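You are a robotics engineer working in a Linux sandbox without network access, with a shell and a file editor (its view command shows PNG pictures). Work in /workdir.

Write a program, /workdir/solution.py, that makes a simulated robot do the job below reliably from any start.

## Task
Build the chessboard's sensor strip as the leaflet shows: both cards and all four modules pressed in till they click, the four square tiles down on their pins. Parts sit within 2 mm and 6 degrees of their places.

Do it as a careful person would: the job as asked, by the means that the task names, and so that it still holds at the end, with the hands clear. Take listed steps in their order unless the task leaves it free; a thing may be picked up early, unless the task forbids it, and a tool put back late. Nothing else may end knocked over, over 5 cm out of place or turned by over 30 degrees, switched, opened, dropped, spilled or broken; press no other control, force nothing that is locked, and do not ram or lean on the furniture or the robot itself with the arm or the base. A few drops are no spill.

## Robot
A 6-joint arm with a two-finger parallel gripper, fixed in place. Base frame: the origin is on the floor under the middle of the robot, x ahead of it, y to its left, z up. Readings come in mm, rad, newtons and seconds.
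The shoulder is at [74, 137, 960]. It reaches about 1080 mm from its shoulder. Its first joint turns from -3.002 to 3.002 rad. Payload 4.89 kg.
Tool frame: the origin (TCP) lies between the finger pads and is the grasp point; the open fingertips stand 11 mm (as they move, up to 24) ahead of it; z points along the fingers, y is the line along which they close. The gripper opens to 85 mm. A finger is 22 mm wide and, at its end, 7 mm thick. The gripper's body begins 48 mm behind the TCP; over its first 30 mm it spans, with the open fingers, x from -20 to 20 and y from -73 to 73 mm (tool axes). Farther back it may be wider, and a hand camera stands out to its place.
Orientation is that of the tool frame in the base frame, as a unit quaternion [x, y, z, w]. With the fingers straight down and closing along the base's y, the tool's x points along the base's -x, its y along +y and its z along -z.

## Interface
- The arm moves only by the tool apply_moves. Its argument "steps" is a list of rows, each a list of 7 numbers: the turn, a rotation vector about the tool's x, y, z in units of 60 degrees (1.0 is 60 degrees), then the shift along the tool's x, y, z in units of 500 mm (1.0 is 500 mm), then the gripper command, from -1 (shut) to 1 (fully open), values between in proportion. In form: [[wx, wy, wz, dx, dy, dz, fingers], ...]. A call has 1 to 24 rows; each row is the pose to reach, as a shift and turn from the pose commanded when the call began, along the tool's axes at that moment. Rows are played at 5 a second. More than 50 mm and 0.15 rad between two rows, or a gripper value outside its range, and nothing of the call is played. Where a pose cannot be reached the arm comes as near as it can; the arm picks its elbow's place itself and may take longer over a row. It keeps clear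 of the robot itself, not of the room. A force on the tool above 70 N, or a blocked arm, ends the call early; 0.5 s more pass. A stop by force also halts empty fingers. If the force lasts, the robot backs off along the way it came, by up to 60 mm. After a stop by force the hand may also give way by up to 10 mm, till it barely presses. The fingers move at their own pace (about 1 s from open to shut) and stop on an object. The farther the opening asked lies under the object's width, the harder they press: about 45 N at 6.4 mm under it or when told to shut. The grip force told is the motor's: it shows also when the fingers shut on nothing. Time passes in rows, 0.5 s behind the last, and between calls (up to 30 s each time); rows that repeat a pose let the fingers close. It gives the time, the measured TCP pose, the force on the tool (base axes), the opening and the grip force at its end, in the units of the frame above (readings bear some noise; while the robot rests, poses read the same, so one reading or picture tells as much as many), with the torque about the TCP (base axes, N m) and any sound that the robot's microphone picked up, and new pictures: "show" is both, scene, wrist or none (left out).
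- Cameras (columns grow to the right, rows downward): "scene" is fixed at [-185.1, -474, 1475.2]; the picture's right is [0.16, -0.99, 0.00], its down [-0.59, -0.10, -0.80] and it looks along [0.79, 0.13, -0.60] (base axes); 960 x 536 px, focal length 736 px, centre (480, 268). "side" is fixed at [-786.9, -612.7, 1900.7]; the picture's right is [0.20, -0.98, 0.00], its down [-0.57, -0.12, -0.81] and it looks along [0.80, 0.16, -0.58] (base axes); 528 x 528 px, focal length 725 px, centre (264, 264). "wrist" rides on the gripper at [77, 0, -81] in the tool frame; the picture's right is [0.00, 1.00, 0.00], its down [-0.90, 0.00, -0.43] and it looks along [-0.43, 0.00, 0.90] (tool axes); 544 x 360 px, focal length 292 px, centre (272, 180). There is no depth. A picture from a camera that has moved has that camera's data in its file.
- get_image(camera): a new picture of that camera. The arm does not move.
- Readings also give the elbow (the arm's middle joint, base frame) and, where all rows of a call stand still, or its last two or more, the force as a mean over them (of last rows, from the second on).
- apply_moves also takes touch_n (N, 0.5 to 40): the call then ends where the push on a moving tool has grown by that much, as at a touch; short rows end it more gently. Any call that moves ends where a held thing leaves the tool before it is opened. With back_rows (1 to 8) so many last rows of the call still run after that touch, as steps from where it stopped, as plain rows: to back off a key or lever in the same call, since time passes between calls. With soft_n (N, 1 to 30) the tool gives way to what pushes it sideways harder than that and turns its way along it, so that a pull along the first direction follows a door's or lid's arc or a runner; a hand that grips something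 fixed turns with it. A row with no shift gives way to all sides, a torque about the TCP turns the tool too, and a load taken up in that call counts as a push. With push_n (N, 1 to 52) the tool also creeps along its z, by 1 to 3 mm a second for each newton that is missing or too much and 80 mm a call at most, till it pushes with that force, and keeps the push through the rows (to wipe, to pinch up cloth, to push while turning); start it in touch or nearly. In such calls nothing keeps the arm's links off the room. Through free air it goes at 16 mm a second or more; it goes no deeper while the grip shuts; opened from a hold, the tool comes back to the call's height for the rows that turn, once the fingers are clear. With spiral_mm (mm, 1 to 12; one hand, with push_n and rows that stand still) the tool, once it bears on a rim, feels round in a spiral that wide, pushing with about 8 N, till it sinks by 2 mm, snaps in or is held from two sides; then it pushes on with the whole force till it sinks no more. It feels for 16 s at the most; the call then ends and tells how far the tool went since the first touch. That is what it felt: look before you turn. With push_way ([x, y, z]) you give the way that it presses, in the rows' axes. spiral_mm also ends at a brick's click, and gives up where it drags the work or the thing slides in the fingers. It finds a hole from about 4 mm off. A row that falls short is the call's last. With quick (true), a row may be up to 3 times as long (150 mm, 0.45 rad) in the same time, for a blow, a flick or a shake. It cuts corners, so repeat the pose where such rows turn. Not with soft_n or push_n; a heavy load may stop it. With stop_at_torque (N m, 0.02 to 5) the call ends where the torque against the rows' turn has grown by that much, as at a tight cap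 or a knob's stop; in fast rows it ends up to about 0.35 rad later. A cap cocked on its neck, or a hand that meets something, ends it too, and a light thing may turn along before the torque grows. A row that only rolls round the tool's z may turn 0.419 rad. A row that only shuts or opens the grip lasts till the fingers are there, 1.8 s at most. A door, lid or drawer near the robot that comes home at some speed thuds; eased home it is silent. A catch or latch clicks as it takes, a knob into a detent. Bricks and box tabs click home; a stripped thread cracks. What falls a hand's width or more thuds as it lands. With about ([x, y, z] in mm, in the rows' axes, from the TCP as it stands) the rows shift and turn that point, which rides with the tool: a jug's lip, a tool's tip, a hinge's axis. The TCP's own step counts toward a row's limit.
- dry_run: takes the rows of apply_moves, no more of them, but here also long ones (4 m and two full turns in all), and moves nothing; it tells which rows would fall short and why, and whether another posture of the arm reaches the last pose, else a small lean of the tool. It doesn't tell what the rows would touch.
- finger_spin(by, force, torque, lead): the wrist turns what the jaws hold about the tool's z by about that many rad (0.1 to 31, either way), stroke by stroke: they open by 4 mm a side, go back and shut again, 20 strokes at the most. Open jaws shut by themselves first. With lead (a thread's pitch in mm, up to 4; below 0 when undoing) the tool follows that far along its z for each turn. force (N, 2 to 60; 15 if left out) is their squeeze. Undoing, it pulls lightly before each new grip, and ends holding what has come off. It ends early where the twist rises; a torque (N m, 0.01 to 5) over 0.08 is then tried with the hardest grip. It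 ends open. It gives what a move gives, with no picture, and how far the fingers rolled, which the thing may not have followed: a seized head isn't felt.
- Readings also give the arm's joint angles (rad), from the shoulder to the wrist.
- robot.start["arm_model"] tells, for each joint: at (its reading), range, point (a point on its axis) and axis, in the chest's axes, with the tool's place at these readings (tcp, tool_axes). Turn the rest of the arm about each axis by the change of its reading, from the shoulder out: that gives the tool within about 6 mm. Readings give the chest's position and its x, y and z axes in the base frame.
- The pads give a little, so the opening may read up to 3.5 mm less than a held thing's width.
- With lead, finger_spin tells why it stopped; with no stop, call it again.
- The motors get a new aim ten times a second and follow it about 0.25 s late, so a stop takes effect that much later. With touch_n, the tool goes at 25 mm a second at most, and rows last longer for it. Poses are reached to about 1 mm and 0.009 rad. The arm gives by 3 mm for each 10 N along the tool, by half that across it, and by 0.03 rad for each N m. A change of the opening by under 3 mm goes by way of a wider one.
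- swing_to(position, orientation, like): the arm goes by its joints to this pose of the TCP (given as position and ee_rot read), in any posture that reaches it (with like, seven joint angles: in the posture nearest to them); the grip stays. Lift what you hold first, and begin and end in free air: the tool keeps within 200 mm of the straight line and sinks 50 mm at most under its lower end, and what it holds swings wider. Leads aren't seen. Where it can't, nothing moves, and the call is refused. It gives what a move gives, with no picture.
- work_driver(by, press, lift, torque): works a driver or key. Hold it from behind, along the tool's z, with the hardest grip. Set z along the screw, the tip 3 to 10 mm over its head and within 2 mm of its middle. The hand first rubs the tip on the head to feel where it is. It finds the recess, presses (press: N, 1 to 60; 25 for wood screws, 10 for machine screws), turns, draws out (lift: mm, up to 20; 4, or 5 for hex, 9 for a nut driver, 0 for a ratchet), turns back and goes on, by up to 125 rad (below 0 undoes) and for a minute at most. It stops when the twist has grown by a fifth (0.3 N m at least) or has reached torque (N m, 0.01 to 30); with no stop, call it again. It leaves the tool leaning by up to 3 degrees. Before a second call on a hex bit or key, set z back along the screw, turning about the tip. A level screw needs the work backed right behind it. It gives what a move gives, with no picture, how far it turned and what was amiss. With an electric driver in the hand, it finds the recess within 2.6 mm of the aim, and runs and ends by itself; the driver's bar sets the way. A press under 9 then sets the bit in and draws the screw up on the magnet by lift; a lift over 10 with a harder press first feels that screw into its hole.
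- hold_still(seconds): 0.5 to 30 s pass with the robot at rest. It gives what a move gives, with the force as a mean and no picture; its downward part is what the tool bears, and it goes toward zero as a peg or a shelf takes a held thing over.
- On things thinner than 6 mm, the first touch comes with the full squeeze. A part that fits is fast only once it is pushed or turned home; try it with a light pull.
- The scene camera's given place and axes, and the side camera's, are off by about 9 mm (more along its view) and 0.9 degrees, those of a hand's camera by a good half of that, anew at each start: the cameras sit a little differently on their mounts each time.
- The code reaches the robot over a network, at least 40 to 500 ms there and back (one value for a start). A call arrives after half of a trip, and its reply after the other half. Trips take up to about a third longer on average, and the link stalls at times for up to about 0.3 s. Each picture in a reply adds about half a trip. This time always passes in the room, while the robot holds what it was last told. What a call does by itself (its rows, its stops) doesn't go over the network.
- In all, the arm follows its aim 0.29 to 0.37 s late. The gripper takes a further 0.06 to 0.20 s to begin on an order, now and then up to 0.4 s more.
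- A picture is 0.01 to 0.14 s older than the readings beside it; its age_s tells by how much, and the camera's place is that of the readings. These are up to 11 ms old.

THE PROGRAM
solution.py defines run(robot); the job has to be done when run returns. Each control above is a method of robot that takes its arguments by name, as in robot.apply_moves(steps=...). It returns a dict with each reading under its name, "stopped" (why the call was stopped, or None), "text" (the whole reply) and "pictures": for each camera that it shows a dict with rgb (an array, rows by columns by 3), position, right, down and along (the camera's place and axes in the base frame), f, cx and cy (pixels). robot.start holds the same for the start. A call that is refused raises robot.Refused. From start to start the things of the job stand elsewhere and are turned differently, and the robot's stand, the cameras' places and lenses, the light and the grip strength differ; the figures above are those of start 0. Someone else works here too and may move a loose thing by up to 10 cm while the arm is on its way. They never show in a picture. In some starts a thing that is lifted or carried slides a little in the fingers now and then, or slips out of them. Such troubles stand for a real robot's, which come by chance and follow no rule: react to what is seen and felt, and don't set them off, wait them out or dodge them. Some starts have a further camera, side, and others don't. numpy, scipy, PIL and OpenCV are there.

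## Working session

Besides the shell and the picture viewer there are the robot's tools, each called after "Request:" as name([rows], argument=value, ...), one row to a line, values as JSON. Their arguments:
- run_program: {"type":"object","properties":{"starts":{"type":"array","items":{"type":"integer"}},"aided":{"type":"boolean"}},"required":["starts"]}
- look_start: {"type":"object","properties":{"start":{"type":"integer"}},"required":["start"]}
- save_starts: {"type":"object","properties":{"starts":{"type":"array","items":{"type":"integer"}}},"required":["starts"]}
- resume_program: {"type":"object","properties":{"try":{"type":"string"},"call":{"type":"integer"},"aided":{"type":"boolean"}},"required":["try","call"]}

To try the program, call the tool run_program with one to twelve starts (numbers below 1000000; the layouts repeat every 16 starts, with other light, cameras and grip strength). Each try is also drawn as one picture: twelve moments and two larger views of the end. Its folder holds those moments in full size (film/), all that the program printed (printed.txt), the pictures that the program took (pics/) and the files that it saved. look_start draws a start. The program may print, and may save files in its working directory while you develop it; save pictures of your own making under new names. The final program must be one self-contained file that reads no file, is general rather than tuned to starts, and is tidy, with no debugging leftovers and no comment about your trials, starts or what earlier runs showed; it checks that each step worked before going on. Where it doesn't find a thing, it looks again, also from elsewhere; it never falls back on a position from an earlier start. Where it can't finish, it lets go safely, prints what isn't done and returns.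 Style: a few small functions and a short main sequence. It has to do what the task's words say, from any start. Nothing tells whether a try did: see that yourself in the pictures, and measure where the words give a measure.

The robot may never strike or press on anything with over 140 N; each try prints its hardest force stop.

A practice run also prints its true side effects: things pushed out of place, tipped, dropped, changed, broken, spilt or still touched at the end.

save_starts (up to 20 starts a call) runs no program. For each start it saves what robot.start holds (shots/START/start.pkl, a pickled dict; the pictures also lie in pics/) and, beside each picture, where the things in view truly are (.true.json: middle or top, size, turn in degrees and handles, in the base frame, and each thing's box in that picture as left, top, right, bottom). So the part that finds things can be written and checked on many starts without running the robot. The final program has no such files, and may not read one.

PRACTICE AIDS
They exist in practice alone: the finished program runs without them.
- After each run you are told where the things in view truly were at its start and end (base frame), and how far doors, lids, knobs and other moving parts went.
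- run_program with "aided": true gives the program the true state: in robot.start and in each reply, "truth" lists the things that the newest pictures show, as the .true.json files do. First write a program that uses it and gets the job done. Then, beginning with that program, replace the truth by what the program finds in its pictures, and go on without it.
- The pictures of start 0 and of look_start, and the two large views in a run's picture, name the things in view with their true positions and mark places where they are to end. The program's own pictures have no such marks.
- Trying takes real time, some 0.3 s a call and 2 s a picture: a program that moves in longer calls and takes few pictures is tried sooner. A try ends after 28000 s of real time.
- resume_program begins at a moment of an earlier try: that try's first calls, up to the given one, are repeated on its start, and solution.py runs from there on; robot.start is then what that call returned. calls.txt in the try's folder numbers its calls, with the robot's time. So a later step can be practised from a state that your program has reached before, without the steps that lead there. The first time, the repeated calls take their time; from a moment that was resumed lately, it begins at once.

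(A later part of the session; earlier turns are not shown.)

```bash
cd /workdir/dev; cat find.py bench.py
```

```text
# ---------------------------------------------------------------- finding parts

# Typical shades as (log red over green, log blue over green, brightness), with the board's grey as white.
SHADES = {
    "board": ((0, 0, 0.95), (0, 0, 1.6)),
    "table": ((-0.2, 0.16, 1.1), (-0.19, 0.17, 0.7)),
    "deck": ((-0.55, -0.38, 0.95), (-0.45, -0.32, 0.6)),
    "red": ((0.9, -0.07, 1.1), (0.55, -0.05, 1.2), (0.65, -0.03, 0.6)),
    "blue": ((-0.25, 0.42, 1.0), (-0.16, 0.35, 0.5), (-0.08, 0.29, 1.1)),
    "green": ((-0.4, -0.42, 1.3), (-0.35, -0.34, 0.8), (-0.3, -0.26, 0.4)),
    "orange": ((0.58, -0.5, 1.45), (0.52, -0.36, 0.85), (0.44, -0.24, 0.45)),
    "brown": ((0.3, -0.23, 0.8), (0.25, -0.15, 0.45)),
    "cream": ((0.12, -0.26, 1.5), (0.12, -0.24, 0.9)),
    "black": ((0, 0.02, 0.25), (0, 0, 0.42), (0, 0, 0.66)),
}
DIRECTIONS = 8


def shade_gaps(logs, fingers):
    """For each name in SHADES, how far each pixel is from its nearest shade; brightness counts against the surroundings."""
    light = logs.max(2)
    coarse = np.uint8(np.clip(60 * np.where(fingers, np.median(light), light)[::4, ::4] + 180, 0, 255))
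    light = light - (cv2.resize(np.float32(cv2.medianBlur(coarse, 41)), light.shape[::-1]) - 180) / 60
    warm, cool = logs[..., 0] - logs[..., 1], logs[..., 2] - logs[..., 1]
    return {name: np.sqrt(np.min([(warm - r) ** 2 + (cool - b) ** 2 + (0.25 * (light - np.float32(np.log(level)))) ** 2
                                  for r, b, level in shades], 0)) for name, shades in SHADES.items()}


class Clues:
    """A view as maps from -1 to 1: how much each pixel looks like each paint, and like an edge of each direction."""

    def __init__(self, view, white, carrier):
        self.view = view
        logs = np.log(cv2.GaussianBlur(np.float32(view.rgb / white), (0, 0), 0.7) + 0.06)
        self.fingers, self.bright = self.mask(view.fingers), logs.min(2) > -0.1
        gaps = shade_gaps(logs, self.fingers)
        gaps["deck"][~self.mask([(carrier, CARRIER.solids[0])])] = 9
        self.shades = np.argmin(list(gaps.values()), 0)
        ground = np.min([gaps[name] for name in ("board", "table", "deck")], 0)
        coloured = np.min([gaps[paint] for paint in PAINTS[:6]], 0)
        maps = [np.clip((np.minimum(ground, coloured + 0.08) - gaps[paint]) / 0.1, -1, 1) for paint in PAINTS[:7]]
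        maps += [np.clip((ground - np.minimum(coloured, gaps["black"])) / 0.2, -0.3, 0.5)]
        dx, dy = (cv2.Sobel(logs, cv2.CV_32F, *order, scale=1 / 8) for order in ((1, 0), (0, 1)))
        angles = np.float32(np.arange(DIRECTIONS) * np.pi / DIRECTIONS)
        across = [np.linalg.norm(dy * np.cos(a) - dx * np.sin(a), axis=2) for a in angles]
        maps += [np.clip((across[k] - across[k - DIRECTIONS // 2] - 0.015) / 0.08, 0, 1) - 0.2 for k in range(DIRECTIONS)]
        self.maps = np.float32([cv2.GaussianBlur(m, (0, 0), 0.9) for m in maps])
        self.maps[:, self.fingers] = self.maps[:, [0, -1]] = self.maps[:, :, [0, -1]] = 0

    def shaded(self, *names):
        return np.isin(self.shades, [list(SHADES).index(name) for name in names])

    def mask(self, solids, grow=0.0):
        """The pixels that these placed solids cover."""
        covered = np.zeros(self.view.size[::-1], np.uint8)
        for place, (middle, half, _) in solids:
            corners = carry(inv(self.view.camera) @ place, middle + (half + grow) * CORNERS)
            if corners[:, 2].max() > 10:
                cv2.fillConvexPoly(covered, cv2.convexHull(np.int32(np.round(self.view.pixels(corners)))), 1)
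        return covered > 0

    def discount(self, solids):
        """What these solids cover is explained, and speaks for no further part."""
        covered = self.mask(solids, 0.5)
        self.maps[:, covered] = np.minimum(self.maps[:, covered], 0)

    def likeness(self, kind, poses):
        """How well the picture shows the part at each of these poses: about 1 for a match."""
        local = np.float32(inv(self.view.camera) @ poses)
        eye = -np.einsum("nji,nj->ni", local[:, :3, :3], local[:, :3, 3])
        sight = sight_number(unit(eye - kind.middle))
        points = (local[:, :3, :3].reshape(-1, 3) @ kind.probes.T).reshape(len(poses), 3, -1) + local[:, :3, 3:]
        scale = np.float32(self.view.focal) / np.maximum(points[:, 2], 1)
        x, y = points[:, 0] * scale, points[:, 1] * scale
        spots, edges = len(kind.spot_paints), kind.edge_weights.shape[1]
        run = [c[:, -edges:] - c[:, spots:-edges] for c in (y, x)]
        direction = np.int32(np.arctan2(*run) * np.float32(DIRECTIONS / np.pi) + np.float32(DIRECTIONS + 0.5)) % DIRECTIONS
        column, row = (np.int32(np.clip(c[:, :-edges] + np.float32(mid + 0.5), 0, size - 1))
                       for c, mid, size in zip((x, y), self.view.middle, self.view.size))
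        cell, page = row * int(self.view.size[0]) + column, self.maps[0].size
        skin = self.maps.take(cell[:, :spots] + np.int32(kind.spot_paints * page)) * kind.spot_weights[sight]
        lines = self.maps.take(cell[:, spots:] + (direction + len(PAINTS)) * page) * kind.edge_weights[sight]
        return 0.6 * skin.sum(1) + 1.2 * lines.sum(1)


class Part:
    """A part at a place."""

    def __init__(self, kind, place, score=0.0):
        self.kind, self.place, self.score, self.turn_known = kind, place, score, True
        self.middle, self.solids = carry(place, kind.middle), solids_at(kind.shape, place)


LIKELY, SURE = 1.05, 1.5
CHANCE = np.random.default_rng(1)


def likeness(clues, kind, poses):
    return np.mean([c.likeness(kind, poses) for c in clues], 0)


def shaken(kind, poses, shifts, spins):
    """Poses shifted, and turned about the part's middle, in the base frame."""
    middles = placed(poses, kind.middle[None])[:, 0]
    out = poses.copy()
    out[:, :3, :3] = Rotation.from_rotvec(spins).as_matrix() @ poses[:, :3, :3]
    out[:, :3, 3] = middles + shifts - out[:, :3, :3] @ kind.middle
    return out


def distinct(kind, poses, scores, count, apart):
    """The best poses, no two of them alike; a half turn about the part's z changes nothing."""
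    middles, keep = placed(poses, kind.middle[None])[:, 0], []
    for k in np.argsort(-scores)[:20 * count]:
        twist = np.abs(np.sum(poses[keep, :3, 0] * poses[k, :3, 0], 1))
        lean = np.sum(poses[keep, :3, 2] * poses[k, :3, 2], 1)
        turned = np.arccos(np.clip(np.minimum(twist, np.abs(lean) if kind.flat else lean), -1, 1))
        if len(keep) < count and np.all(np.linalg.norm(middles[keep] - middles[k], axis=1) + 20 * turned > apart):
            keep.append(k)
    return poses[keep], scores[keep]


def climb(clues, kind, poses, vary, count=40):
    """Improve the best of many poses by ever smaller random changes; gives the few best that differ."""
    poses, scores = distinct(kind, poses, likeness(clues, kind, poses), count, 6)
    for scale in np.geomspace(1, 0.1, 14):
        brood = 700 // len(poses)
        tried = vary(np.repeat(poses, brood, 0), scale)
        marks = likeness(clues, kind, tried).reshape(-1, brood)
        better, best = marks.max(1) > scores, marks.argmax(1) + brood * np.arange(len(poses))
        poses[better], scores[better] = tried[best[better]], marks.max(1)[better]
        poses, scores = distinct(kind, poses, scores, max(5, int(count * scale)), 4)
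    return poses, scores


def dropped(kind, poses, supports):
    """The poses raised or lowered till the part touches what lies under it."""
    poses = poses.copy()
    poses[:, 2, 3] += rise_needed(supports, placed(poses, kind.corners)).max(1)
    return poses


def rise_needed(supports, points):
    """How far each point lies under the top of the highest support at its place."""
    top = np.full(points.shape[:-1], -1e3)
    low, high = points.reshape(-1, 3).min(0), points.reshape(-1, 3).max(0)
    for place, (middle, half, _) in supports:
        centre, span = carry(place, middle), np.abs(place[:3, :3]) @ half
        if np.all(centre[:2] - span[:2] < high[:2]) and np.all(centre[:2] + span[:2] > low[:2]):
            under = np.all(np.abs((points[..., :2] - centre[:2]) @ place[:2, :2]) < half[:2] - 0.5, -1)
            top[under] = np.maximum(top[under], centre[2] + span[2])
    return top - points[..., 2]


def search(clues, kind, middles, supports=None):
    """The likeliest ways for a part to lie with its middle near these points; without supports it may be at any height."""
    def lowered(poses):
        return poses if supports is None else dropped(kind, poses, supports)

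    def vary(poses, scale):
        n = len(poses)
        spins = CHANCE.normal(0, scale * min(0.35, 6 / kind.radius), (n, 3))
        spins[:, :2] *= CHANCE.random((n, 1)) < 0.5
        spins += poses[:, :3, 0] * CHANCE.normal(0, 0.3 * scale, (n, 1)) * (CHANCE.random((n, 1)) < 0.3)
        spins += poses[:, :3, 2] * CHANCE.normal(0, 1.2 * scale, (n, 1)) * (CHANCE.random((n, 1)) < 0.3 * kind.round)
        return lowered(shaken(kind, poses, CHANCE.normal(0, 3.5 * scale, (n, 3)), spins))

    count = len(middles)
    faces = np.array([np.eye(4)] * 4 + [turn(EX, 33), turn(EX, 90), turn(EX, 90), turn(EX, 180), turn(EY, 90)])
    poses = faces[CHANCE.integers(1 if kind.flat else len(faces), size=count)]
    poses[:, :3, 3] = middles - poses[:, :3, :3] @ kind.middle
    poses = shaken(kind, poses, 0, CHANCE.normal(0, 0.33, (count, 3)) * (CHANCE.random((count, 1)) < 0.5))
    poses = shaken(kind, poses, 0, CHANCE.uniform(0, 2 * np.pi, (count, 1)) * EZ)
    return list(climb(clues, kind, lowered(poses), vary)[0][:4])


def fitted(clues, kind, guess):
    """The part near a guess, with a score that tells how well the pictures bear it out."""
    place, share = settle([c.view for c in clues], kind, guess)
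    return Part(kind, place, likeness(clues, kind, place[None])[0] + share)


def locate(clues, kind, near, within, supports, heights=None):
    """The part as it lies near a point; where heights are given it may also be caught up at any of them."""
    middles = near + CHANCE.normal(0, within / 2, (4000, 3))
    guesses = search(clues, kind, middles, supports)
    if heights is not None:
        ray = clues[0].view.camera[:3, 3] - near
        guesses += search(clues, kind, middles + np.outer(CHANCE.uniform(*heights, len(middles)) - near[2], ray / ray[2]))
    found = [fitted(clues, kind, guess) for guess in guesses]
    for part in found:
        part.score -= 0.05 * np.clip(abs(rise_needed(supports, carry(part.place, kind.corners)).max()) - 1.5, 0, 4)
    return max(found, key=lambda part: part.score)


def settle(views, kind, guess):
    """Fit a part's edges; one that stands nearly level is taken as level."""
    spin = 0.01 if kind.round and guess[2, 2] > 0.95 else 4
    place, shares = refine(views, kind.shape, guess, 1.5, (4, 4, spin))
    if kind.flat and place[2, 2] < 0:
        place = place @ pose(2 * kind.middle) @ turn(EY, 180)
    if angle(place[:3, 2], EZ) < (1.5 if kind.flat else 3):
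        level = pose(place[:3, 3]) @ turn(EZ, bearing(place[:3, 0]))
        place, shares = refine(views, kind.shape, level, 1.5, (0.01, 0.01, spin), (2, 1.5))
    return place, shares.mean()


def blade_turn(views, place):
    """The turn of a standing beeper's blade, from the dark patch under its disc in low views, and the evidence."""
    floor = np.array([(x, y, 0.3) for x in spread(-14, 14, 0.4) for y in spread(-14, 14, 0.4)])
    blade, disc = (3.2 * EZ, np.array([6.4, 1.8, 3.5]), False), (BEEPER.middle, BEEPER.half + 0.5, True)
    turns, evidence = np.arange(0, 180, 2), np.zeros(90)
    for view in views:
        eye = carry(inv(place), view.camera[:3, 3])
        points = floor[~blocked([disc], eye, floor) & view.shows(carry(place, floor))]
        hidden = np.array([blocked([blade], carry(turn(EZ, -t), eye), carry(turn(EZ, -t), points), 0) for t in turns])
        under = hidden.any(0)
        if under.sum() > 50:
            hidden, blue = hidden[:, under], view.colours(view.project(carry(place, points[under])))[:, 2]
            blue = np.minimum(blue, np.percentile(blue, 75))
            evidence -= unit(hidden - hidden.mean(1, keepdims=True)) @ unit(blue - blue.mean()) * np.sqrt(under.sum() / 1000)
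    return turns[evidence.argmax()], evidence.max()


# ---------------------------------------------------------------- finding the carrier, the board and what stands round them

def rectangle(points):
    """The least rectangle round points: its level pose, x along the longer side, and its two lengths."""
    middle, sides, degrees = cv2.minAreaRect(np.float32(points[:, :2]))
    return pose((*middle, points[:, 2].mean())) @ turn(EZ, degrees + 90 * (sides[1] > sides[0])), sorted(sides)[::-1]


def patches(mask, closing=1, opening=1):
    """The connected patches of a mask, the largest first."""
    for step, size in ((cv2.MORPH_CLOSE, closing), (cv2.MORPH_OPEN, opening)):
        mask = cv2.morphologyEx(np.uint8(mask), step, np.ones((size, size), np.uint8))
    labels, count = ndimage.label(mask)
    return [labels == k + 1 for k in np.argsort(-np.bincount(labels.ravel(), minlength=count + 1)[1:])[:4]]


def spot_carrier(view):
    """The carrier's rough pose, either way round, from its green deck; the deck's known length gives the range."""
    logs = np.log(cv2.GaussianBlur(view.rgb, (0, 0), 1) + 8)
    eye = view.camera[:3, 3]
    for patch in patches(logs[..., 1] - logs[..., ::2].max(2) > 0.16, 5, 5):
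        deck, (length, width) = rectangle(view.on_level(np.argwhere(patch)[:, ::-1], eye[2] - 300))
        if patch.sum() > 2000 and 2.7 < length / width < 4.4:
            return pose(eye + (deck[:3, 3] - eye) * 352 / length - 15.5 * EZ, deck[:3, :3])
    return None


def top_view(clues, cells, test):
    """Which of these points most of the pictures that show them show as passing the test."""
    votes = np.zeros(cells.shape[:-1])
    for c in clues:
        at = np.float32(c.view.project(cells))
        votes += cv2.remap(np.float32(np.where(c.fingers, 0, 2 * test(c) - 1)), at[..., 0], at[..., 1], cv2.INTER_NEAREST)
    return votes > 0


def find_surroundings(clues, carrier):
    """The board's pose, the table's outline, and obstacles for the leaflet and the dishes."""
    cells = carry(carrier, np.stack(np.meshgrid(np.arange(-620, 620, 3.0), np.arange(-350, 330, 3.0), 0.0), -1)[:, :, 0])
    board, _ = rectangle(cells[patches(top_view(clues, cells, lambda c: c.shaded("board", "black")), 1, 13)[0]])
    board = max((board, board @ turn(EZ, 180)), key=lambda b: b[:3, 0] @ carrier[:3, 0])
    board = refine([c.view for c in clues], BOARD, board, (10, 10, 0.01), (0.01, 0.01, 2), (10, 8, 5, 3, 2))[0]
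    cells = cells - BOARD_THICK * EZ
    local = carry(inv(board), cells)
    beside = (np.abs(local[..., 0]) > 390) | (local[..., 1] > 170)
    table = np.any(patches(top_view(clues, cells, lambda c: c.shaded("table")), 1, 7), 0)
    tall = []
    for patch in patches(beside & top_view(clues, cells, lambda c: c.shaded("orange", "red", "brown")), 3, 9):
        if patch.sum() > 450 and local[patch][:, 0].mean() ** 2 > 400 ** 2:
            low, high = local[patch].min(0) - (12, 12, 0), local[patch].max(0) + (12, 12, 48)
            tall.append((board, ((low + high) / 2, (high - low) / 2, False)))
    paper = top_view(clues, cells, lambda c: c.bright & c.shaded("board", "cream"))
    for patch in patches(paper & (local[..., 1] > 170) & (np.abs(local[..., 0]) < 400), 9, 3)[:1]:
        foot = local[patch.argmax(0), np.arange(patch.shape[1])][patch.any(0)]
        slope, offset = least_squares(lambda line: np.polyval(line, foot[:, 0]) - foot[:, 1], (0, np.median(foot[:, 1])), loss="cauchy").x
        leaflet = pose((foot[:, 0].mean(), slope * foot[:, 0].mean() + offset, -BOARD_THICK)) @ turn(EZ, np.degrees(np.arctan(slope)))
        tall.append((board @ leaflet @ turn(EX, -27), (np.array([0, 18, 150]), np.array([225, 20, 150]), False)))
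    return board, cv2.convexHull(np.float32(cells[table][:, :2])), tall


def best_showing(clues, point, count=3):
    """The pictures that show a point and what lies round it, those that have it nearest their middle first."""
    around = point + 14 * CORNERS * (1, 1, 0)
    ranked = sorted(clues, key=lambda c: np.linalg.norm(c.view.project(point) - c.view.middle) + 1e3 * np.mean(~c.view.shows(around)))
    return ranked[:1] + [c for c in ranked[1:count] if c.view.shows(around).all()]


def standing_out(clues, kind, paint, height):
    """Yields points where a patch of paint as big as the part stands out from its surroundings, the clearest first."""
    heats = []
    for c in clues:
        scale = c.view.focal / (c.view.camera[2, 3] - height)
        small, big = (int(size * scale) | 1 for size in (1.3 * kind.half[:2].min(), 4 * kind.radius))
        odds = np.maximum(c.maps[paint], 0)
        heats.append(cv2.blur(odds, (small, small)) - cv2.blur(odds, (big, big)))
    for _ in range(60):
        best = np.argmax([heat.max() for heat in heats])
        if heats[best].max() < 0.1:
            return
        point = clues[best].view.on_level(np.unravel_index(heats[best].argmax(), heats[best].shape)[::-1], height)[0]
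        yield point
        for c, heat in zip(clues, heats):
            heat[c.mask([(pose(point), (0, np.array([17, 17, 12]), False))])] = 0
# ---------------------------------------------------------------- what is known of the work place

NARROW = 12.0


def look_from(hand, tools, costs, opening=None):
    """Go to the cheapest of these tool poses that the arm gets to and take a picture; gives that pose's number."""
    for k in [k for k in np.argsort(costs)[:12] if np.isfinite(costs[k])]:
        if hand.can_visit(tools[k]):
            hand.travel(tools[k], opening, show="wrist")
            return k
    return None


def look_at(hand, point, yaw, tilt, away, opening=None):
    """Take a picture of a point, as nearly as the arm allows from the side and tilt asked; gives whether it could."""
    changes = np.array(list(itertools.product(range(-180, 180, 15), range(-20, 51, 10))))
    tools = np.array([looking(point, yaw + a, tilt + b, away) for a, b in changes])
    return look_from(hand, tools, np.abs(changes) @ (0.04, 0.05) + 0.3 * hand.strain(tools), opening) is not None


def sight_carrier(hand, rough, mount):
    """Look down on where the carrier roughly is; gives its pose, the right way round, or None."""
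    yaw = min((bearing(rough[:3, 0]) + side for side in (-90, 90)), key=lambda y: hand.strain(looking(rough[:3, 3], y, -5, 400)[None])[0])
    if not look_at(hand, rough[:3, 3], yaw, -5, 400):
        return None
    view = View(hand.reply, mount=mount)
    spotted = spot_carrier(view)
    if spotted is None:
        return None
    fits = [refine([view], CARRIER, spotted @ turn(EZ, half), 6, (0.01, 0.01, 2), (5, 4, 3, 2, 1.5)) for half in (0, 180)]
    return max(fits, key=lambda fit: fit[1][0])[0]


def first_guesses(hand):
    """Yields rough poses of the carrier: from the fixed cameras, then from the hand's camera all round the robot."""
    for name in ("scene", "side"):
        if name in hand.robot.start["pictures"]:
            yield spot_carrier(View(hand.robot.start, name))
    for degrees in (-45, -20, -70, 10, 40, 70) * 2:
        if look_at(hand, carry(pose(hand.shoulder) @ turn(EZ, degrees), np.array([620, 0, -200])), degrees + 180, -5, 480):
            yield spot_carrier(View(hand.reply))


def measure_carrier(hand):
    """The hand camera's true mount, the carrier's pose, and the board's grey as that camera shows it."""
    for rough in first_guesses(hand):
        in_reach = rough is not None and abs(rough[2, 3] - hand.shoulder[2]) < 330
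        rough = sight_carrier(hand, rough, np.eye(4)) if in_reach else None
        if rough is None:
            continue
        hand.ceiling, views = rough[2, 3] + PIN_TOP + 20, []
        for x, yaw, tilt in ((-90, 180, 0), (-60, 270, 22), (60, 270, -22), (90, 0, 0)):
            if look_at(hand, carry(rough, np.array([x, 0, 20])), bearing(rough[:3, 0]) + yaw, tilt, 195, OPEN):
                views.append(View(hand.reply))
        mount, carrier, shares = calibrate(views, CARRIER, rough) if len(views) > 2 else (None, None, [0])
        if min(shares) > 0.55:
            board = carry(carrier, np.array([(x, y, 0) for x in range(-200, 200, 5) for y in (-100, -85, 85)]))
            greys = [v.colours(v.project(board[v.shows(board)])) for v in views]
            return mount, carrier, np.median(np.vstack(greys), 0)
    raise Trouble("the carrier was not found")


class Bench:
    """The carrier, what stands round it, the parts that lie loose and the steps that are done."""

    def __init__(self, hand):
        self.hand, self.loose, self.done, self.surveys, self.board, self.handled = hand, [], [], 0, None, False
        self.mount, self.carrier, self.white = measure_carrier(hand)
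        self.survey()

    def clues(self):
        """The newest picture; what is built already is explained."""
        clues = Clues(View(self.hand.reply, mount=self.mount), self.white, self.carrier)
        clues.discount(self.built())
        return clues

    def built(self):
        return [solid for kind, seat in self.done for solid in solids_at(kind.shape, self.carrier @ seat)]

    def supports(self):
        table = (self.board, ((-BOARD_THICK - 30) * EZ, np.array([900, 900, 30]), False))
        return [table] + solids_at(BOARD, self.board) + solids_at(CARRIER, self.carrier) + self.built()

    def obstacles(self, but=None):
        return self.supports() + self.hand.tall + [solid for part in self.loose if part is not but for solid in part.solids]

    def survey(self):
        """Look over the whole table, each time from other places, and note where the loose parts lie."""
        middle = self.carrier @ pose((0, -40, 0)) if self.board is None else self.board
        shift, clues = CHANCE.uniform(-40, 40, 2) * (self.surveys > 0), []
        for x, y in ((330, 100), (330, -90), (110, -90), (110, 100), (-110, 100), (-110, -90), (-330, -90), (-330, 100)):
            if look_at(self.hand, carry(middle, np.r_[shift * (1, 0.5) + (x, y), 0]), bearing(middle[:3, 0]) - 90, -15, 335, NARROW):
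                clues.append(self.clues())
        if self.board is None:
            self.board, self.table, self.hand.tall = find_surroundings(clues, self.carrier)
        self.surveys += 1
        for c in clues:
            c.discount(self.hand.tall)
        known, self.loose = self.loose, []
        for part in known:
            seeing = best_showing(clues, part.middle)
            if likeness(seeing, part.kind, part.place[None])[0] > 0.7:
                self.note(part, clues)
        for kind in KINDS:
            had = [k for k, _ in self.done] + [part.kind for part in self.loose]
            for _ in range([k for k, _ in STEPS].count(kind) - had.count(kind)):
                self.note(self.seek(kind, clues), clues)

    def note(self, part, clues):
        if part:
            self.loose.append(part)
            for c in clues:
                c.discount(part.solids)

    def over_carrier(self, point, margin=0):
        return bool(np.all(np.abs(carry(inv(self.carrier), point)[:2]) < np.add((180, 50), margin)))

    def locate(self, clues, kind, near, within):
        heights = self.carrier[2, 3] + np.array([15, 60]) if self.handled and self.over_carrier(near, 25) else None
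        return locate(clues, kind, near, within, self.supports(), heights)

    def seek(self, kind, clues):
        """The likeliest part of a kind in the pictures, if any; the deck's own print must not pass for one."""
        tried = []
        for paint in kind.paints:
            for near in itertools.islice(filter(self.on_table, standing_out(clues, kind, paint, self.board[2, 3] + 7)), 6):
                part = self.locate(best_showing(clues, near), kind, near, 0.7 * kind.radius + 5)
                part.score -= 0.2 * self.over_carrier(part.middle)
                if part.score > SURE:
                    return part
                tried.append(part)
        return max((part for part in tried if part.score > LIKELY), key=lambda part: part.score, default=None)

    def on_table(self, point):
        return cv2.pointPolygonTest(self.table, (float(point[0]), float(point[1])), False) >= 0

    def close_views(self, part, count, tilt, away, below=0.0):
        """Pictures of a part from different sides, past whatever could hide it."""
        obstacles = self.obstacles(but=part)
        yaws, tilts = np.array(list(itertools.product(range(0, 360, 15), tilt - np.arange(-12, 37, 4)))).T
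        tools = np.array([looking(part.middle, y, t, away, below) for y, t in zip(yaws, tilts)])
        sight = part.middle + (placed(tools, CAMERA_AT[None]) - part.middle) * np.linspace(0.15, 0.6, 12)[:, None]
        costs = np.abs(tilts - tilt) / 12 + 0.5 * self.hand.strain(tools, obstacles) + CHANCE.uniform(0, 0.2, len(tools))
        costs += np.where(clearance(tools, OPEN, obstacles) > 6, 0, np.inf) + 3 * (distance(obstacles, sight).min(1) < 5)
        clues = []
        for _ in range(count):
            k = look_from(self.hand, tools, costs, OPEN)
            if k is not None:
                clues.append(self.clues())
                costs += 3 * np.cos(np.radians(yaws - yaws[k])) ** 4
        return clues

    def examine(self, rough):
        """Look closely at a loose part; gives it as it lies now, with the pictures taken."""
        kind, clues = rough.kind, self.close_views(rough, 2, 14, 170)
        if not clues:
            raise Trouble("the hand's camera cannot be brought to it")
        others = [solid for other in self.loose if other is not rough for solid in other.solids]
        for c in clues:
            c.discount(others)
        part = max(self.locate(clues, kind, rough.middle, 12), fitted(clues, kind, rough.place), key=lambda p: p.score)
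        if part.score < LIKELY or min(c.likeness(kind, part.place[None])[0] for c in clues) < 0.35:
            self.loose.remove(rough)
            raise Trouble("it is not where it was seen")
        self.loose[self.loose.index(rough)] = part
        if kind.round and part.place[2, 2] > 0.99 and not self.over_carrier(part.middle):
            degrees, evidence = blade_turn([c.view for c in self.close_views(part, 3, 38, 140, 12)], part.place)
            part.place, part.turn_known = part.place @ turn(EZ, degrees), bool(evidence > 0.6)
        return part, [c.view for c in clues]

    def track_carrier(self, hiders):
        """Bring the carrier's pose up to date from the newest picture; gives whether that shows it."""
        view = View(self.hand.reply, mount=self.mount)
        fit, shares = refine([view], CARRIER, self.carrier, (3, 3, 0.01), (0.01, 0.01, 0.7), (6, 4, 3, 2, 1.5), hiders + self.built())
        if shares[0] > 0.45:
            self.carrier = fit
        return shares[0] > 0.45

    def refind_carrier(self):
        found = sight_carrier(self.hand, self.carrier, self.mount)
        if found is None:
            raise Trouble("the carrier is not where it was")
        self.carrier = raised(found, self.carrier[2, 3] - found[2, 3])
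        self.track_carrier([])
```

```bash
cd /workdir/dev; cat plan.py job.py
```

```text
# ---------------------------------------------------------------- choosing a grip

BACK_OFF = 35.0


class Plan:
    """A grip (the tool's pose in the part's frame), the finger openings, and the goal: a seat or a resting place."""

    def __init__(self, grip, width, opening, goal, final):
        self.grip, self.width, self.opening, self.goal, self.final = grip, width, opening, goal, final


def grips(kind, spin):
    """The grips that close along the part's y turned by spin degrees: poses, a cost for a poor hold, the width."""
    length, half_width = kind.half[1::-1] if spin == 90 else kind.half[:2]
    frame, tip = pose(kind.middle) @ turn(EZ, spin), tip_ahead(2 * half_width)
    length = 2 if kind.round else length
    face = carry(frame, np.array([(x, 0, z) for x in spread(-length, length, 2) for z in spread(-kind.half[2], kind.half[2], 1)]))
    choices = np.array(list(itertools.product([a for a in range(-24, 25, 8) if a == 0 or abs(a) < length - 8], np.arange(-1.5, 8, 1.25))))
    pitches = np.array([frame @ turn(EY, pitch) @ down(yaw) for pitch in range(-176, 180, 8) for yaw in (0, 180)])
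    poses = (pitches[:, None] @ np.array([pose((0, 0, deep - tip)) for _, deep in choices])).copy()
    poses[..., :3, 3] += choices[:, :1] * frame[:3, 0]
    poses, choices = poses.reshape(-1, 4, 4), np.tile(choices, (len(pitches), 1))
    local = (face - poses[:, None, :3, 3]) @ poses[:, :3, :3]
    hold = np.sum((np.abs(local[..., 0]) < 11) & (local[..., 2] < tip), 1) / min(len(face), 11 * 2 * kind.half[2])
    costs = 4 * np.clip(1 - hold, 0, 1) ** 2 + (choices[:, 0] / 16) ** 2 - 0.04 * choices[:, 1]
    return poses[hold > 0.25], costs[hold > 0.25], 2 * half_width


def lean(tools):
    return angle(tools[..., :3, 2], -EZ)


def effort(hand, tools, obstacles):
    """A cost for the arm's posture at each tool pose and on the way up from it."""
    costs = np.maximum(hand.strain(tools, obstacles), hand.strain(raised(tools, 50))) + (lean(tools) / 40) ** 2
    return np.where(lean(tools) < 66, costs, np.inf)


def crowding(tools, width, opening, obstacles):
    """A cost for the lack of room at each tool pose: in along the open fingers, straight up with them shut."""
    room = np.full(len(tools), 9.0)
    checks = [(tools, width)] + [(backed(tools, by), opening) for by in (0, 12, BACK_OFF)]
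    for poses, gape in checks + [(raised(tools, by), width) for by in (12, 30)]:
        if np.any(room > 0.6):
            room[room > 0.6] = np.minimum(room[room > 0.6], clearance(poses[room > 0.6], gape, obstacles))
    return np.where(room > 0.6, 2.5 * np.clip(1 - room / 3, 0, 1) ** 2, np.inf)


def resting_places(bench, part, attitudes):
    """Poses on the emptiest places of the board in which the part, with one of these attitudes, can be left."""
    kind = part.kind
    spots = carry(bench.board, np.array([(x, y, 0) for x in range(-240, 321, 20) for y in range(-120, 101, 20)]))
    room = distance(bench.obstacles(but=part)[2:], spots + 5 * EZ)
    costs = np.where(room > kind.radius + 8, -np.minimum(room, kind.radius + 45), np.inf) + CHANCE.uniform(0, 4, len(spots))
    costs += np.abs(np.linalg.norm(spots - bench.hand.shoulder, axis=1) - 640) / 12 + np.linalg.norm(spots - part.middle, axis=1) / 50
    places = []
    for _ in range(3):
        spot = spots[costs.argmin()]
        costs += 100 * (np.linalg.norm(spots - spot, axis=1) < 70)
        for attitude in attitudes:
            lying = pose(axes=attitude[:3, :3]) @ pose(-kind.middle)
            lying = raised(lying, -carry(lying, kind.corners)[:, 2].min())
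            places += [pose(spot) @ turn(EZ, yaw) @ lying for yaw in range(0, 360, 30)]
    return np.array(places)


def plans_for(hand, part, option, goals, most_lean, obstacles):
    """Yields (cost, grip, goal) for the best few grips of one option that are possible at both ends."""
    poses, costs, width, opening = option
    leaning = lean(goals[:, None] @ poses)
    costs = np.where(leaning < most_lean, costs + effort(hand, part.place @ poses, obstacles) + (leaning / 30) ** 2, np.inf)
    order, best = np.argsort(costs.min(0)), np.inf
    for batch in (order[first:first + 60] for first in range(0, len(order), 60)):
        if costs[:, batch[0]].min() >= best - 1:
            return
        totals = costs[:, batch] + crowding(part.place @ poses[batch], width, opening, obstacles)
        g, k = np.nonzero(np.isfinite(totals))
        if len(g):
            totals = totals[g, k] + effort(hand, goals[g] @ poses[batch[k]], obstacles)
            for picks in np.array_split(np.argsort(totals)[:120], 4):
                if len(picks):
                    marks = totals[picks] + crowding(goals[g[picks]] @ poses[batch[k[picks]]], width, opening, obstacles)
                    best, n = min(best, marks.min()), picks[marks.argmin()]
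                    yield marks.min(), poses[batch[k[n]]], goals[g[n]]


def goal_stages(bench, part, seat):
    """Yields the sorts of goal, the most useful first: its seat, standing on the board, on its side, and just elsewhere."""
    if seat is not None and part.turn_known:
        yield np.array([seat, seat @ turn(EZ, 180)]), True
    yield resting_places(bench, part, [np.eye(4)]), False
    if part.place[2, 2] < -0.3:
        yield resting_places(bench, part, [turn(EX, -90), turn(EX, 90)]), False
    yield resting_places(bench, part, [part.place]), False


def choose_plan(hand, bench, part, seat, daring):
    """The easiest way to the most useful goal; with daring, other grips than the first choice get a turn."""
    kind, obstacles, options = part.kind, bench.obstacles(but=part), []
    for spin in range(0, 180, 30 if kind.round else 90):
        poses, costs, width = grips(kind, spin)
        for margin in {min(OPEN - width, m) for m in (15, 7)}:
            extra = 6 / margin + 0.6 * (spin == 90 and not kind.round) + CHANCE.uniform(0, 0.5 * daring)
            options.append((poses, costs + extra, width, width + margin))
    for goals, final in goal_stages(bench, part, seat):
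        plans = [(cost, Plan(grip, *option[2:], goal, final)) for option in options
                 for cost, grip, goal in plans_for(hand, part, option, goals, 38 if final else 60, obstacles)]
        for cost, plan in sorted(plans, key=lambda pair: pair[0])[:15]:
            if cost < (7 + 0.5 * daring if final else 20) and hand.can_visit(part.place @ plan.grip, plan.goal @ plan.grip):
                return plan
    raise Trouble("the fingers find no room round it")
# ---------------------------------------------------------------- the job

def in_pads(error):
    """What the pads leave of a small error in the tool's frame: they centre and square the part."""
    return nudge(six_of(error) * (1, 0, 1, 0, 1, 0))


def take(hand, bench, part, views, plan):
    """Grip the part and lift it a little; gives its pose in the tool's frame."""
    kind = part.kind
    hand.travel(backed(part.place @ plan.grip, BACK_OFF), plan.opening, show="wrist")
    clues = bench.clues()
    if clues.likeness(kind, part.place[None])[0] < 0.25:
        raise Trouble("it has been moved")
    target = settle(views + [clues.view], kind, part.place)[0] @ plan.grip
    if hand.feel(target, 5, 5.0) and gap(hand.now, target)[0] > 3:
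        hand.line(backed(hand.aim, 20))
        raise Trouble("a finger met something")
    hand.grip(max(plan.width - 10, 0))
    if abs(hand.opening - plan.width) > 3:
        hand.grip(plan.opening)
        hand.line(backed(hand.aim, 20))
        raise Trouble("the fingers missed it")
    bench.loose.remove(part)
    bench.handled = True
    return in_pads(inv(hand.now) @ target) @ inv(plan.grip)


def holds(hand, plan):
    return abs(hand.opening - plan.width) < 4


def check_hold(hand, plan):
    if not holds(hand, plan):
        raise Trouble("it slipped out of the fingers")


def see_in_hand(hand, bench, kind, held):
    """The part's pose in the tool's frame by the newest picture: it may have slid between the pads."""
    clues, tool = bench.clues(), hand.now

    def vary(poses, scale):
        x, z, pitch = CHANCE.normal(0, scale, (3, len(poses), 1))
        return shaken(kind, poses, 2.5 * (x * tool[:3, 0] + z * tool[:3, 2]), 0.08 * pitch * tool[:3, 1])

    def fit(guess, shift, degrees):
        pivot = pose(carry(guess, kind.middle), tool[:3, :3])
        sigmas = np.r_[shift, 0.4, shift, np.radians((0.3, degrees, 0.3))]
        six, shares = adjust([clues.view], kind.shape, lambda view, x: pivot @ nudge(x) @ inv(pivot) @ guess, sigmas, (3, 2, 2, 1.5))
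        place = pivot @ in_pads(nudge(six)) @ inv(pivot) @ guess
        return place, clues.likeness(kind, place[None])[0] + shares[0]

    same, score = fit(tool @ held, 0.1, 0.15)
    guesses = climb([clues], kind, vary(np.array([same] * 2000), 2), vary, 20)[0]
    slid, better = max((fit(guess, 1, 2) for guess in guesses[:3]), key=lambda f: f[1])
    return inv(tool) @ (slid if better > score + 0.2 else same)


def let_go(hand, opening):
    hand.grip(opening)
    hand.line(backed(hand.aim, BACK_OFF), step=8, show="wrist")


def set_down(hand, bench, kind, held, plan):
    """Leave the held part on a free place of the board."""
    hand.travel(raised(plan.goal @ inv(held), 30), show="wrist")
    held = see_in_hand(hand, bench, kind, held)
    hand.line(raised(plan.goal @ inv(held), 9))
    hand.feel(raised(plan.goal @ inv(held), -8), 2.5)
    check_hold(hand, plan)
    bench.loose.append(Part(kind, hand.now @ held))
    let_go(hand, plan.opening)


def push_home(hand, kind, held, seat):
    """Lower the held part on to its seat and press; gives how far above the seat it ends."""
    def height():
        return (hand.now @ held)[2, 3] - seat[2, 3]

    clicks = hand.clicks
    hand.line(raised(seat @ inv(held), 16 if kind.flat else 12))
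    hand.feel(raised(seat @ inv(held), -6), 3)
    if kind.flat:
        if height() > 4:
            hand.press(8, 1, spiral_mm=3.5)
        hand.press(6)
        return height()
    for newtons in (12, 25):
        if hand.clicks == clicks:
            hand.press(newtons, 7)
        if hand.clicks == clicks and newtons < 20 and height() > 4.5:
            hand.press(15, 1, spiral_mm=3.5)
    if hand.clicks > clicks:
        hand.press(15, 3)
    return height()


def insert(hand, bench, kind, held, plan, seat):
    """Bring the held part into its seat and let go; gives whether it clicked or is down on its pins."""
    seat = min((seat, seat @ turn(EZ, 180)), key=lambda s: gap(bench.carrier @ s, plan.goal)[1])
    hand.travel(raised(bench.carrier @ seat @ inv(held), 34), show="wrist")
    for _ in range(3):
        check_hold(hand, plan)
        held = see_in_hand(hand, bench, kind, held)
        if not bench.track_carrier(solids_at(kind.shape, hand.now @ held)):
            bench.refind_carrier()
            hand.travel(raised(bench.carrier @ seat @ inv(held), 34), show="wrist")
            continue
        if clearance((bench.carrier @ seat @ inv(held))[None], plan.width, bench.obstacles())[0] < -1:
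            break
        clicks = hand.clicks
        height = push_home(hand, kind, held, bench.carrier @ seat)
        check_hold(hand, plan)
        if hand.clicks > clicks or height < (4 if kind.flat else 3):
            let_go(hand, plan.opening)
            return kind.flat or hand.clicks > clicks
        hand.line(raised(hand.aim, 34 - height), step=6, show="wrist")
    raise Trouble("it would not go in")


def put_aside(hand, bench, kind, held, plan):
    """Leave a part that could not be put in on the board."""
    places = resting_places(bench, Part(kind, hand.now @ held), [0])
    plan.goal = places[awkwardness(hand, places @ inv(held), plan.width, plan.opening, bench.obstacles()).argmin()]
    set_down(hand, bench, kind, held, plan)


def sits_in(part, seat):
    """Whether a part is in its seat, or a press from above would bring it there."""
    offset = carry(inv(seat), part.place[:3, 3])
    turned = angle(part.place[:3, 2], EZ) if part.kind.round else min(gap(part.place, seat @ turn(EZ, half))[1] for half in (0, 180))
    return np.linalg.norm(offset[:2]) < 2 and offset[2] < 4.5 and turned < 6


def press_on_top(hand, kind, seat):
    """Press a part that sits in its seat with the shut fingertips; gives whether it clicked or is right down."""
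    tools = np.array([seat @ pose((0, 0, kind.crown + tip_ahead(0))) @ down(yaw) for yaw in (0, 180)])
    tool, clicks = tools[hand.strain(tools).argmin()], hand.clicks
    hand.travel(raised(tool, 14), 0)
    hand.feel(raised(tool, -3), 3)
    hand.press(8 if kind.flat else 28, 10)
    height = hand.now[2, 3] - tool[2, 3]
    hand.rise(10)
    return hand.clicks > clicks or height < (2 if kind.flat else 0.8)


def attempt(hand, bench, kind, seat, number):
    """One go at a step: bring a part of that kind into its seat, or into a better position for that."""
    parts = sorted((part for part in bench.loose if part.kind is kind), key=lambda part: -part.score)
    if not parts:
        raise Trouble("none is to be seen")
    at_seat = [part for part in parts if gap(part.place, bench.carrier @ seat)[0] < 12]
    part, views = bench.examine((at_seat or parts[number // 2 % len(parts):])[0])
    if sits_in(part, bench.carrier @ seat) and press_on_top(hand, kind, bench.carrier @ seat):
        bench.loose.remove(part)
        return True
    plan = choose_plan(hand, bench, part, bench.carrier @ seat, number)
    held = take(hand, bench, part, views, plan)
    try:
        if not plan.final:
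            set_down(hand, bench, kind, held, plan)
            return False
        home = insert(hand, bench, kind, held, plan, seat)
    except Trouble:
        if holds(hand, plan) and hand.asked < plan.width:
            put_aside(hand, bench, kind, held, plan)
        raise
    if home and seen_seated(bench, kind, seat):
        return True
    bench.loose.append(Part(kind, bench.carrier @ seat))
    return False


def seen_seated(bench, kind, seat):
    """Whether the newest picture shows the part in its seat, and not standing above it."""
    marks = bench.clues().likeness(kind, np.array([raised(bench.carrier @ seat, by) for by in (0, 1.5, 7, 9)]))
    return marks[:2].max() > max(0.35, marks[2:].max())


def get_clear(hand):
    """Lower whatever is still in the fingers till it rests, let go of it, and rise."""
    if hand.opening > hand.asked + 4:
        hand.feel(raised(hand.aim, -250), 3, 5.0)
        hand.grip(hand.opening + 10)
    hand.rise(40)


def do_step(hand, bench, kind, seat):
    lost_track = False
    for number in range(10):
        try:
            if lost_track:
                get_clear(hand)
                bench.survey()
            lost_track = False
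            if attempt(hand, bench, kind, seat, number):
                bench.done.append((kind, seat))
                return True
        except (Trouble, hand.robot.Refused) as trouble:
            print(f"{kind.name}: {trouble}")
            lost_track = True
    return False


def run(robot):
    hand, left = Hand(robot), list(STEPS)
    try:
        bench = Bench(hand)
        while left and do_step(hand, bench, *left[0]):
            left.pop(0)
    except (Trouble, robot.Refused) as trouble:
        print(trouble)
    get_clear(hand)
    hand.rise(80)
    print("not done: " + ", ".join(kind.name for kind, _ in left) if left else "the sensor strip is built")
```

```bash
cd /workdir/dev; cat dbg.py judge.py lib.py t_plan.py mk.sh t_beep.py; ls /workdir/runs | tail -30
```

```text
# ======== development only
import pickle, time, traceback
np.set_printoptions(suppress=True, precision=1, linewidth=200)
LOG, STATE = [], {}
_out = open("dbg.txt", "w")
def D(*a):
    h = STATE.get('hand'); print(f"[{STATE.get('n',0)} {h.reply['clock'] if h else 0:.0f}]", *a, file=_out, flush=True)
def deg6(p): return six_of(p) * [1, 1, 1, 57.3, 57.3, 57.3]
def terr(kind, P):
    T = [q for q in STATE.get('truth', []) if q['name'] == kind.name]
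    if not T: return ''
    lo, hi = kind.corners.min(0), kind.corners.max(0); c = carry(P, (lo + hi) / 2)
    q = min(T, key=lambda q: np.linalg.norm(c - q['centre']))
    return 'ERR', np.r_[c - q['centre'], (bearing(P[:3, 0]) - q['yaw'] + 90) % 180 - 90, angle(P[:3, 2], EZ) - q['tilt']], q['tilt']
class Spy:
    def __init__(s, r): s.r, s.start, s.Refused = r, r.start, r.Refused
    def __getattr__(s, n):
        f = getattr(s.r, n)
        def g(**k):
            out = f(**k); STATE['n'] = STATE.get('n', 0) + 1
            if out.get('pictures'):
                if 'truth' in out: STATE['truth'] = out['truth']
                LOG.append((STATE['n'], STATE.get('tag'), {**out, 'pictures': {c: {**p, 'rgb': cv2.imencode('.png', p['rgb'])[1]} for c, p in out['pictures'].items()}}))
            if n == 'dry_run' and 'would fall short' in out: D('  dry', out['text'][:170])
            if n == 'apply_moves':
                if out['stopped'] and 'as much as was asked' not in out['stopped']: D('  STOP', out['stopped'][:90])
                if out.get('heard'): D('  heard', out['heard'])
                if 'spiral_mm' in k: D('  spiral', [l[:80] for l in out['text'].split('\n') if l.startswith('the tool went')])
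            return out
        return g
def wrap(owner, name, after):
    f = owner[name] if isinstance(owner, dict) else getattr(owner, name)
    def g(*a, **k):
        old, STATE['tag'] = STATE.get('tag'), name; t = time.process_time()
        try: r = f(*a, **k)
        finally: STATE['tag'] = old
        STATE['dt'] = round(time.process_time() - t, 1); after(r, *a); return r
    owner.__setitem__(name, g) if isinstance(owner, dict) else setattr(owner, name, g)
G_ = globals()
wrap(G_, 'calibrate', lambda r, *a: D('cal', deg6(r[0]), r[1][:3, 3], np.round(r[2] * 100)))
wrap(Bench, 'survey', lambda r, b: (STATE.update(bench=b), D('survey', STATE['dt'], len(b.hand.tall), ' '.join('%s:%.1f(%d,%d,%d)' % (p.kind.name[:3], p.score, *carry(inv(b.board), p.middle)) for p in b.loose))))
wrap(Bench, 'examine', lambda r, b, p: D('== examine', p.kind.name, round(r[0].score, 2), np.round(carry(inv(b.board), r[0].middle)), 'tilt', round(angle(r[0].place[:3, 2], EZ)), *terr(p.kind, r[0].place)))
wrap(G_, 'blade_turn', lambda r, v, p: D('  blade', r[0], round(r[1], 2), [int(90 - angle(x.camera[:3, 3] - p[:3, 3], EZ)) for x in v]))
wrap(G_, 'choose_plan', lambda r, h, b, p, *a: D('  plan', STATE['dt'], 'final' if r.final else 'rest', 'w', round(r.width), round(r.opening), 'lean', round(lean(p.place @ r.grip)), round(lean(r.goal @ r.grip)), 'tip', carry(r.grip, tip_ahead(r.width) * EZ)))
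wrap(G_, 'take', lambda r, h, b, p, v, plan: D('  took', h.opening, deg6(r @ plan.grip)))
wrap(G_, 'see_in_hand', lambda r, h, b, k, held: D('  in hand', carry(r, k.middle) - carry(held, k.middle), round(deg6(r @ inv(held))[4], 1), *terr(k, h.now @ r)))
_tc = Bench.track_carrier
def tc(b, hid):
    old = b.carrier; r = _tc(b, hid); D('  carrier', r, deg6(inv(old) @ b.carrier)[[0, 1, 5]].round(2).tolist()); return r
Bench.track_carrier = tc
def st(n):
    def f(r, h, *a):
        s = STATE.get('seat'); D('   ', n, a[-1] if n == 'press' and len(a) == 1 else a[0] if n == 'press' else r, '' if s is None else deg6(inv(s[1]) @ h.now @ s[0]), h.reply['contact_force'])
    return f
wrap(Hand, 'feel', st('feel')); wrap(Hand, 'press', st('press'))
_ph = push_home
def push_home(hand, kind, held, seat):
    STATE['seat'] = (held, seat)
    try: return _ph(hand, kind, held, seat)
    finally: STATE['seat'] = None
wrap(G_, 'press_on_top', lambda r, *a: D('  on top', r))
_ss = seen_seated
def seen_seated(b, kind, seat):
    r = _ss(b, kind, seat); D('  seated', r, (100 * b.clues().likeness(kind, np.array([raised(b.carrier @ seat, by) for by in (0, 1.5, 7, 9)]))).round(), *terr(kind, b.carrier @ seat)); return r
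SAG = []
wrap(Hand, 'follow', lambda r, h, *a: SAG.append(np.r_[h.now[:3, 3] - h.aim[:3, 3], deg6(inv(h.aim) @ h.now)[3:]]))
_hi = Hand.__init__
def hi(h, r): _hi(h, r); STATE['hand'] = h
Hand.__init__ = hi
_ti = Trouble.__init__
Trouble.__init__ = lambda s, *a: (_ti(s, *a), D('TROUBLE', *a))[0]
_run = run
def run(robot):
    try: _run(Spy(robot))
    except Exception as e: D(traceback.format_exc()[-900:]); print("CRASH", repr(e))
    finally:
        if SAG: D('sag', (10 * np.mean(SAG, 0)), 10 * np.std(SAG, 0), 'cpu', round(time.process_time()))
        b = STATE.get('bench')
        pickle.dump((LOG, b and dict(mount=b.mount, white=b.white, carrier=b.carrier, board=b.board, tall=b.hand.tall, table=b.table)), open('log.pkl', 'wb'))
#!/usr/bin/env python
"""short report of tries: judge.py runs/015_*"""
import sys,re
for d in sys.argv[1:]:
    t=open(d+'/dbg.txt').read().split('\n')
    n=sum('seated True' in l or 'on top True' in l for l in t)
    print('##',d,'ok steps',n,'dry',sum(' dry ' in l for l in t),'spirals',sum('spiral' in l for l in t),'rest',sum(' rest ' in l for l in t),t[-2][:12],t[-2][-8:])
    last=''
    for l in t:
        if '== examine' in l: last=l[l.index('examine')+8:][:48]
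        if 'TROUBLE' in l or 'Error' in l or 'seated False' in l or 'on top' in l or ('STOP' in l and 'it sank' not in l) or 'heard' in l and 'snap' not in l or 'blade' in l: print('  ',l[:110],'|',last[:34] if 'blade' not in l else '')
import pickle,glob,sys,time,os
_D='/workdir/dev/'
for _f in ['geom','hand','things','vision','find','bench','plan','job']:
    if os.path.exists(_D+_f+'.py'): exec(compile(open(_D+_f+'.py').read(),_D+_f+'.py','exec'))
from show import sheet,rectify
np.set_printoptions(suppress=True,linewidth=200,precision=2)
LOGS={int(f.split('start')[1].split('/')[0]):f for f in glob.glob('/workdir/runs/00[67]_start*/log.pkl')}
def load(s): return pickle.load(open(LOGS[s],'rb'))
def truth_of(L,name):
    for t,r in L:
        for q in r['truth']:
            if q['name']==name: return q
def overlay(v,items,k=3,crop=None,dots=True):
    im=cv2.resize(v.rgb,None,fx=k,fy=k,interpolation=cv2.INTER_CUBIC).clip(0,255)
    im=(255*(im/255)**0.7).astype(np.uint8)
    for shape,P in items:
        if not dots: break
        seen=facing_edges(shape,carry(inv(P),v.camera[:3,3]))
        for p in v.project(carry(P,shape.at[seen])): cv2.circle(im,tuple(int(round(x)) for x in (p+.5)*k-.5),1 if k>2 else 0,(255,0,255),-1)
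    if crop:
        c=(v.project(carry(items[0][1],np.array([0,0,10.])))*k).astype(int); im=cv2.getRectSubPix(im,(crop[0]*k,crop[1]*k),(float(c[0]),float(c[1])))
    return im[::-1,::-1].copy()
def run_log(pat):
    f=sorted(glob.glob(f'/workdir/runs/{pat}/log.pkl'))[-1]
    L,b=pickle.load(open(f,'rb'))
    for n,t,r in L:
        for p in r['pictures'].values(): p['rgb']=cv2.imdecode(p['rgb'],1)
    return L,b
class FakeHand(Hand):
    def __init__(s,b): s.tall=b['tall']; s.shoulder=np.array([60,0,960.]); s.ceiling=b['carrier'][2,3]+68; s.asked=85
    def can_visit(s,*g): return True
def fake_bench(b,done=0):
    B=Bench.__new__(Bench); B.__dict__.update(b); B.hand=FakeHand(b); B.loose=[]; B.done=list(STEPS[:done]); B.surveys=1; B.handled=done>0
    return B
def clues_of(B,L,ns):
    out=[]
    for n,t,r in L:
        if n in ns: B.hand.reply=r; out.append(B.clues())
    return out
from lib import *
import json
def bench_at(pat,last):
    L,b=run_log(pat); B=fake_bench(b); C=clues_of(B,L,range(11,27))
    for c in C: c.discount(B.hand.tall)
    for kind in KINDS:
        for _ in range([k for k,_ in STEPS].count(kind)): B.note(B.seek(kind,C),C)
    return B,L
def show_plan(B,p,seat):
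    t=time.time()
    try:
        r=choose_plan(B.hand,B,p,seat,0); print(p.kind.name,carry(inv(B.board),p.middle).round(),'tilt',round(angle(p.place[:3,2],EZ)),'final' if r.final else 'rest %d'%angle(r.goal[:3,2],EZ),'w',round(r.width),round(r.opening),'lean',round(lean(p.place@r.grip)),round(lean(r.goal@r.grip)),carry(r.grip,tip_ahead(r.width)*EZ).round(1),round(time.time()-t,1))
    except Trouble as e: print(p.kind.name,carry(inv(B.board),p.middle).round(),'tilt',round(angle(p.place[:3,2],EZ)),'NONE',round(time.time()-t,1))
if __name__=='__main__':
  for s in sys.argv[1:]:
    B,L=bench_at(s,0); print('##',s); todo=list(B.loose)
    for kind,seat in STEPS:
        ps=[p for p in B.loose if p.kind is kind]
        if not ps: print('missing',kind.name); continue
        p=max(ps,key=lambda p:p.score); show_plan(B,p,B.carrier@seat); B.loose.remove(p); B.done.append((kind,seat))
#!/bin/bash
cd /workdir/dev; : > ../solution.py
for f in "$@"; do cat $f.py >> ../solution.py; printf '\n\n' >> ../solution.py; done
python - <<'P'
s=open('/workdir/solution.py').read().rstrip('\n')+'\n'
open('/workdir/solution.py','w').write(s)
P
def run(robot):
    np.set_printoptions(suppress=True, precision=1, linewidth=200)
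    f = open('dbg.txt', 'w')
    hand = Hand(robot); b = Bench(hand)
    def truth():
        r = robot.get_image(camera='wrist'); q = [q for q in r['truth'] if q['name'] == 'beeper']
        return q[0] if q else None
    def e(tag):
        q = truth(); c = [x for x in robot.get_image(camera='wrist')['truth'] if 'carrier' in x['name']] if 0 else ''
        print(tag, 'rel', (six_of(inv(seat) @ hand.now @ held) * [1,1,1,57.3,57.3,57.3]), 'F', hand.reply['contact_force'], hand.reply['torque'][2], 'heard', hand.reply.get('heard'), 'open', hand.opening,
              q and (q['centre'][2], (q['yaw'] + 135 + 90) % 180 - 90, q['tilt']), file=f, flush=True)
    part = [p for p in b.loose if p.kind is BEEPER][0]
    cl = b.close_views(part, 2, 14, 170); part2 = b.locate(cl, BEEPER, part.middle, 12); b.loose[b.loose.index(part)] = part = part2
    part.place = pose(part.place[:3, 3]) @ turn(EZ, truth()['yaw'])
    seat = b.carrier @ PLUG_SEATS[3]
    tools = np.array([part.place @ pose((0, 0, 5 + tip_ahead(24))) @ down(y) for y in (0, 180)])
    plan = Plan(inv(part.place) @ tools[hand.strain(tools).argmin()], 23.7, 39, seat, True)
    held = take(hand, b, part, [c.view for c in cl], plan)
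    seat = min((seat, seat @ turn(EZ, 180)), key=lambda s: hand.strain((s @ inv(held))[None])[0])
    hand.travel(raised(seat @ inv(held), 20)); e('above')
    q = truth(); off = (q['yaw'] - bearing((hand.now @ held)[:3, 0]) + 90) % 180 - 90; held = held @ turn(EZ, off)
    def go(d, n=3):
        hand.line(raised(seat @ turn(EZ, d) @ inv(held), 9)); hand.feel(raised(seat @ turn(EZ, d) @ inv(held), -6), n); e(f'feel {d}')
    for d in (0, 4, 8, 12, 16, 25, 40, -4, -8, -12, 0):
        go(d); hand.press(4, 4); e('   press4'); hand.rise(8)
    for d in (8, 12, -6, 0):
        go(d); hand.press(4, 4); e('   press4')
        here = hand.aim
        hand.grip(39); e('   opened'); hand.rise(25); e('   risen')
        print('   on top', press_on_top(hand, BEEPER, seat), hand.clicks, file=f); e('   pressed')
        tool = seat @ inv(held)
        hand.travel(raised(tool, 25), 39); hand.line(tool); hand.grip(13); e('   regrip')
        for n in (4, 8, 14, 22, 35):
            st = hand.feel(raised(hand.aim, 14), n); e(f'   pull {n} {st}')
            if not st: break
        hand.line(raised(tool, 20))
        q = truth(); off = (q['yaw'] - bearing((hand.now @ held)[:3, 0]) + 90) % 180 - 90; held = held @ turn(EZ, off)
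        held = inv(hand.now) @ raised(hand.now @ held, q['centre'][2] - 9.1 - (hand.now @ held)[2, 3])
004_start2
005_start2
006_start5
006_start7
007_start16
007_start17
007_start18
007_start19
007_start20
007_start26
007_start29
008_start0
009_start0
010_start0
011_start0
012_start0
013_start0
014_start0
014_start1
014_start8
014_start9
015_start10
015_start13
015_start2
015_start3
015_start4
015_start5
015_start6
015_start7
016_start0
```

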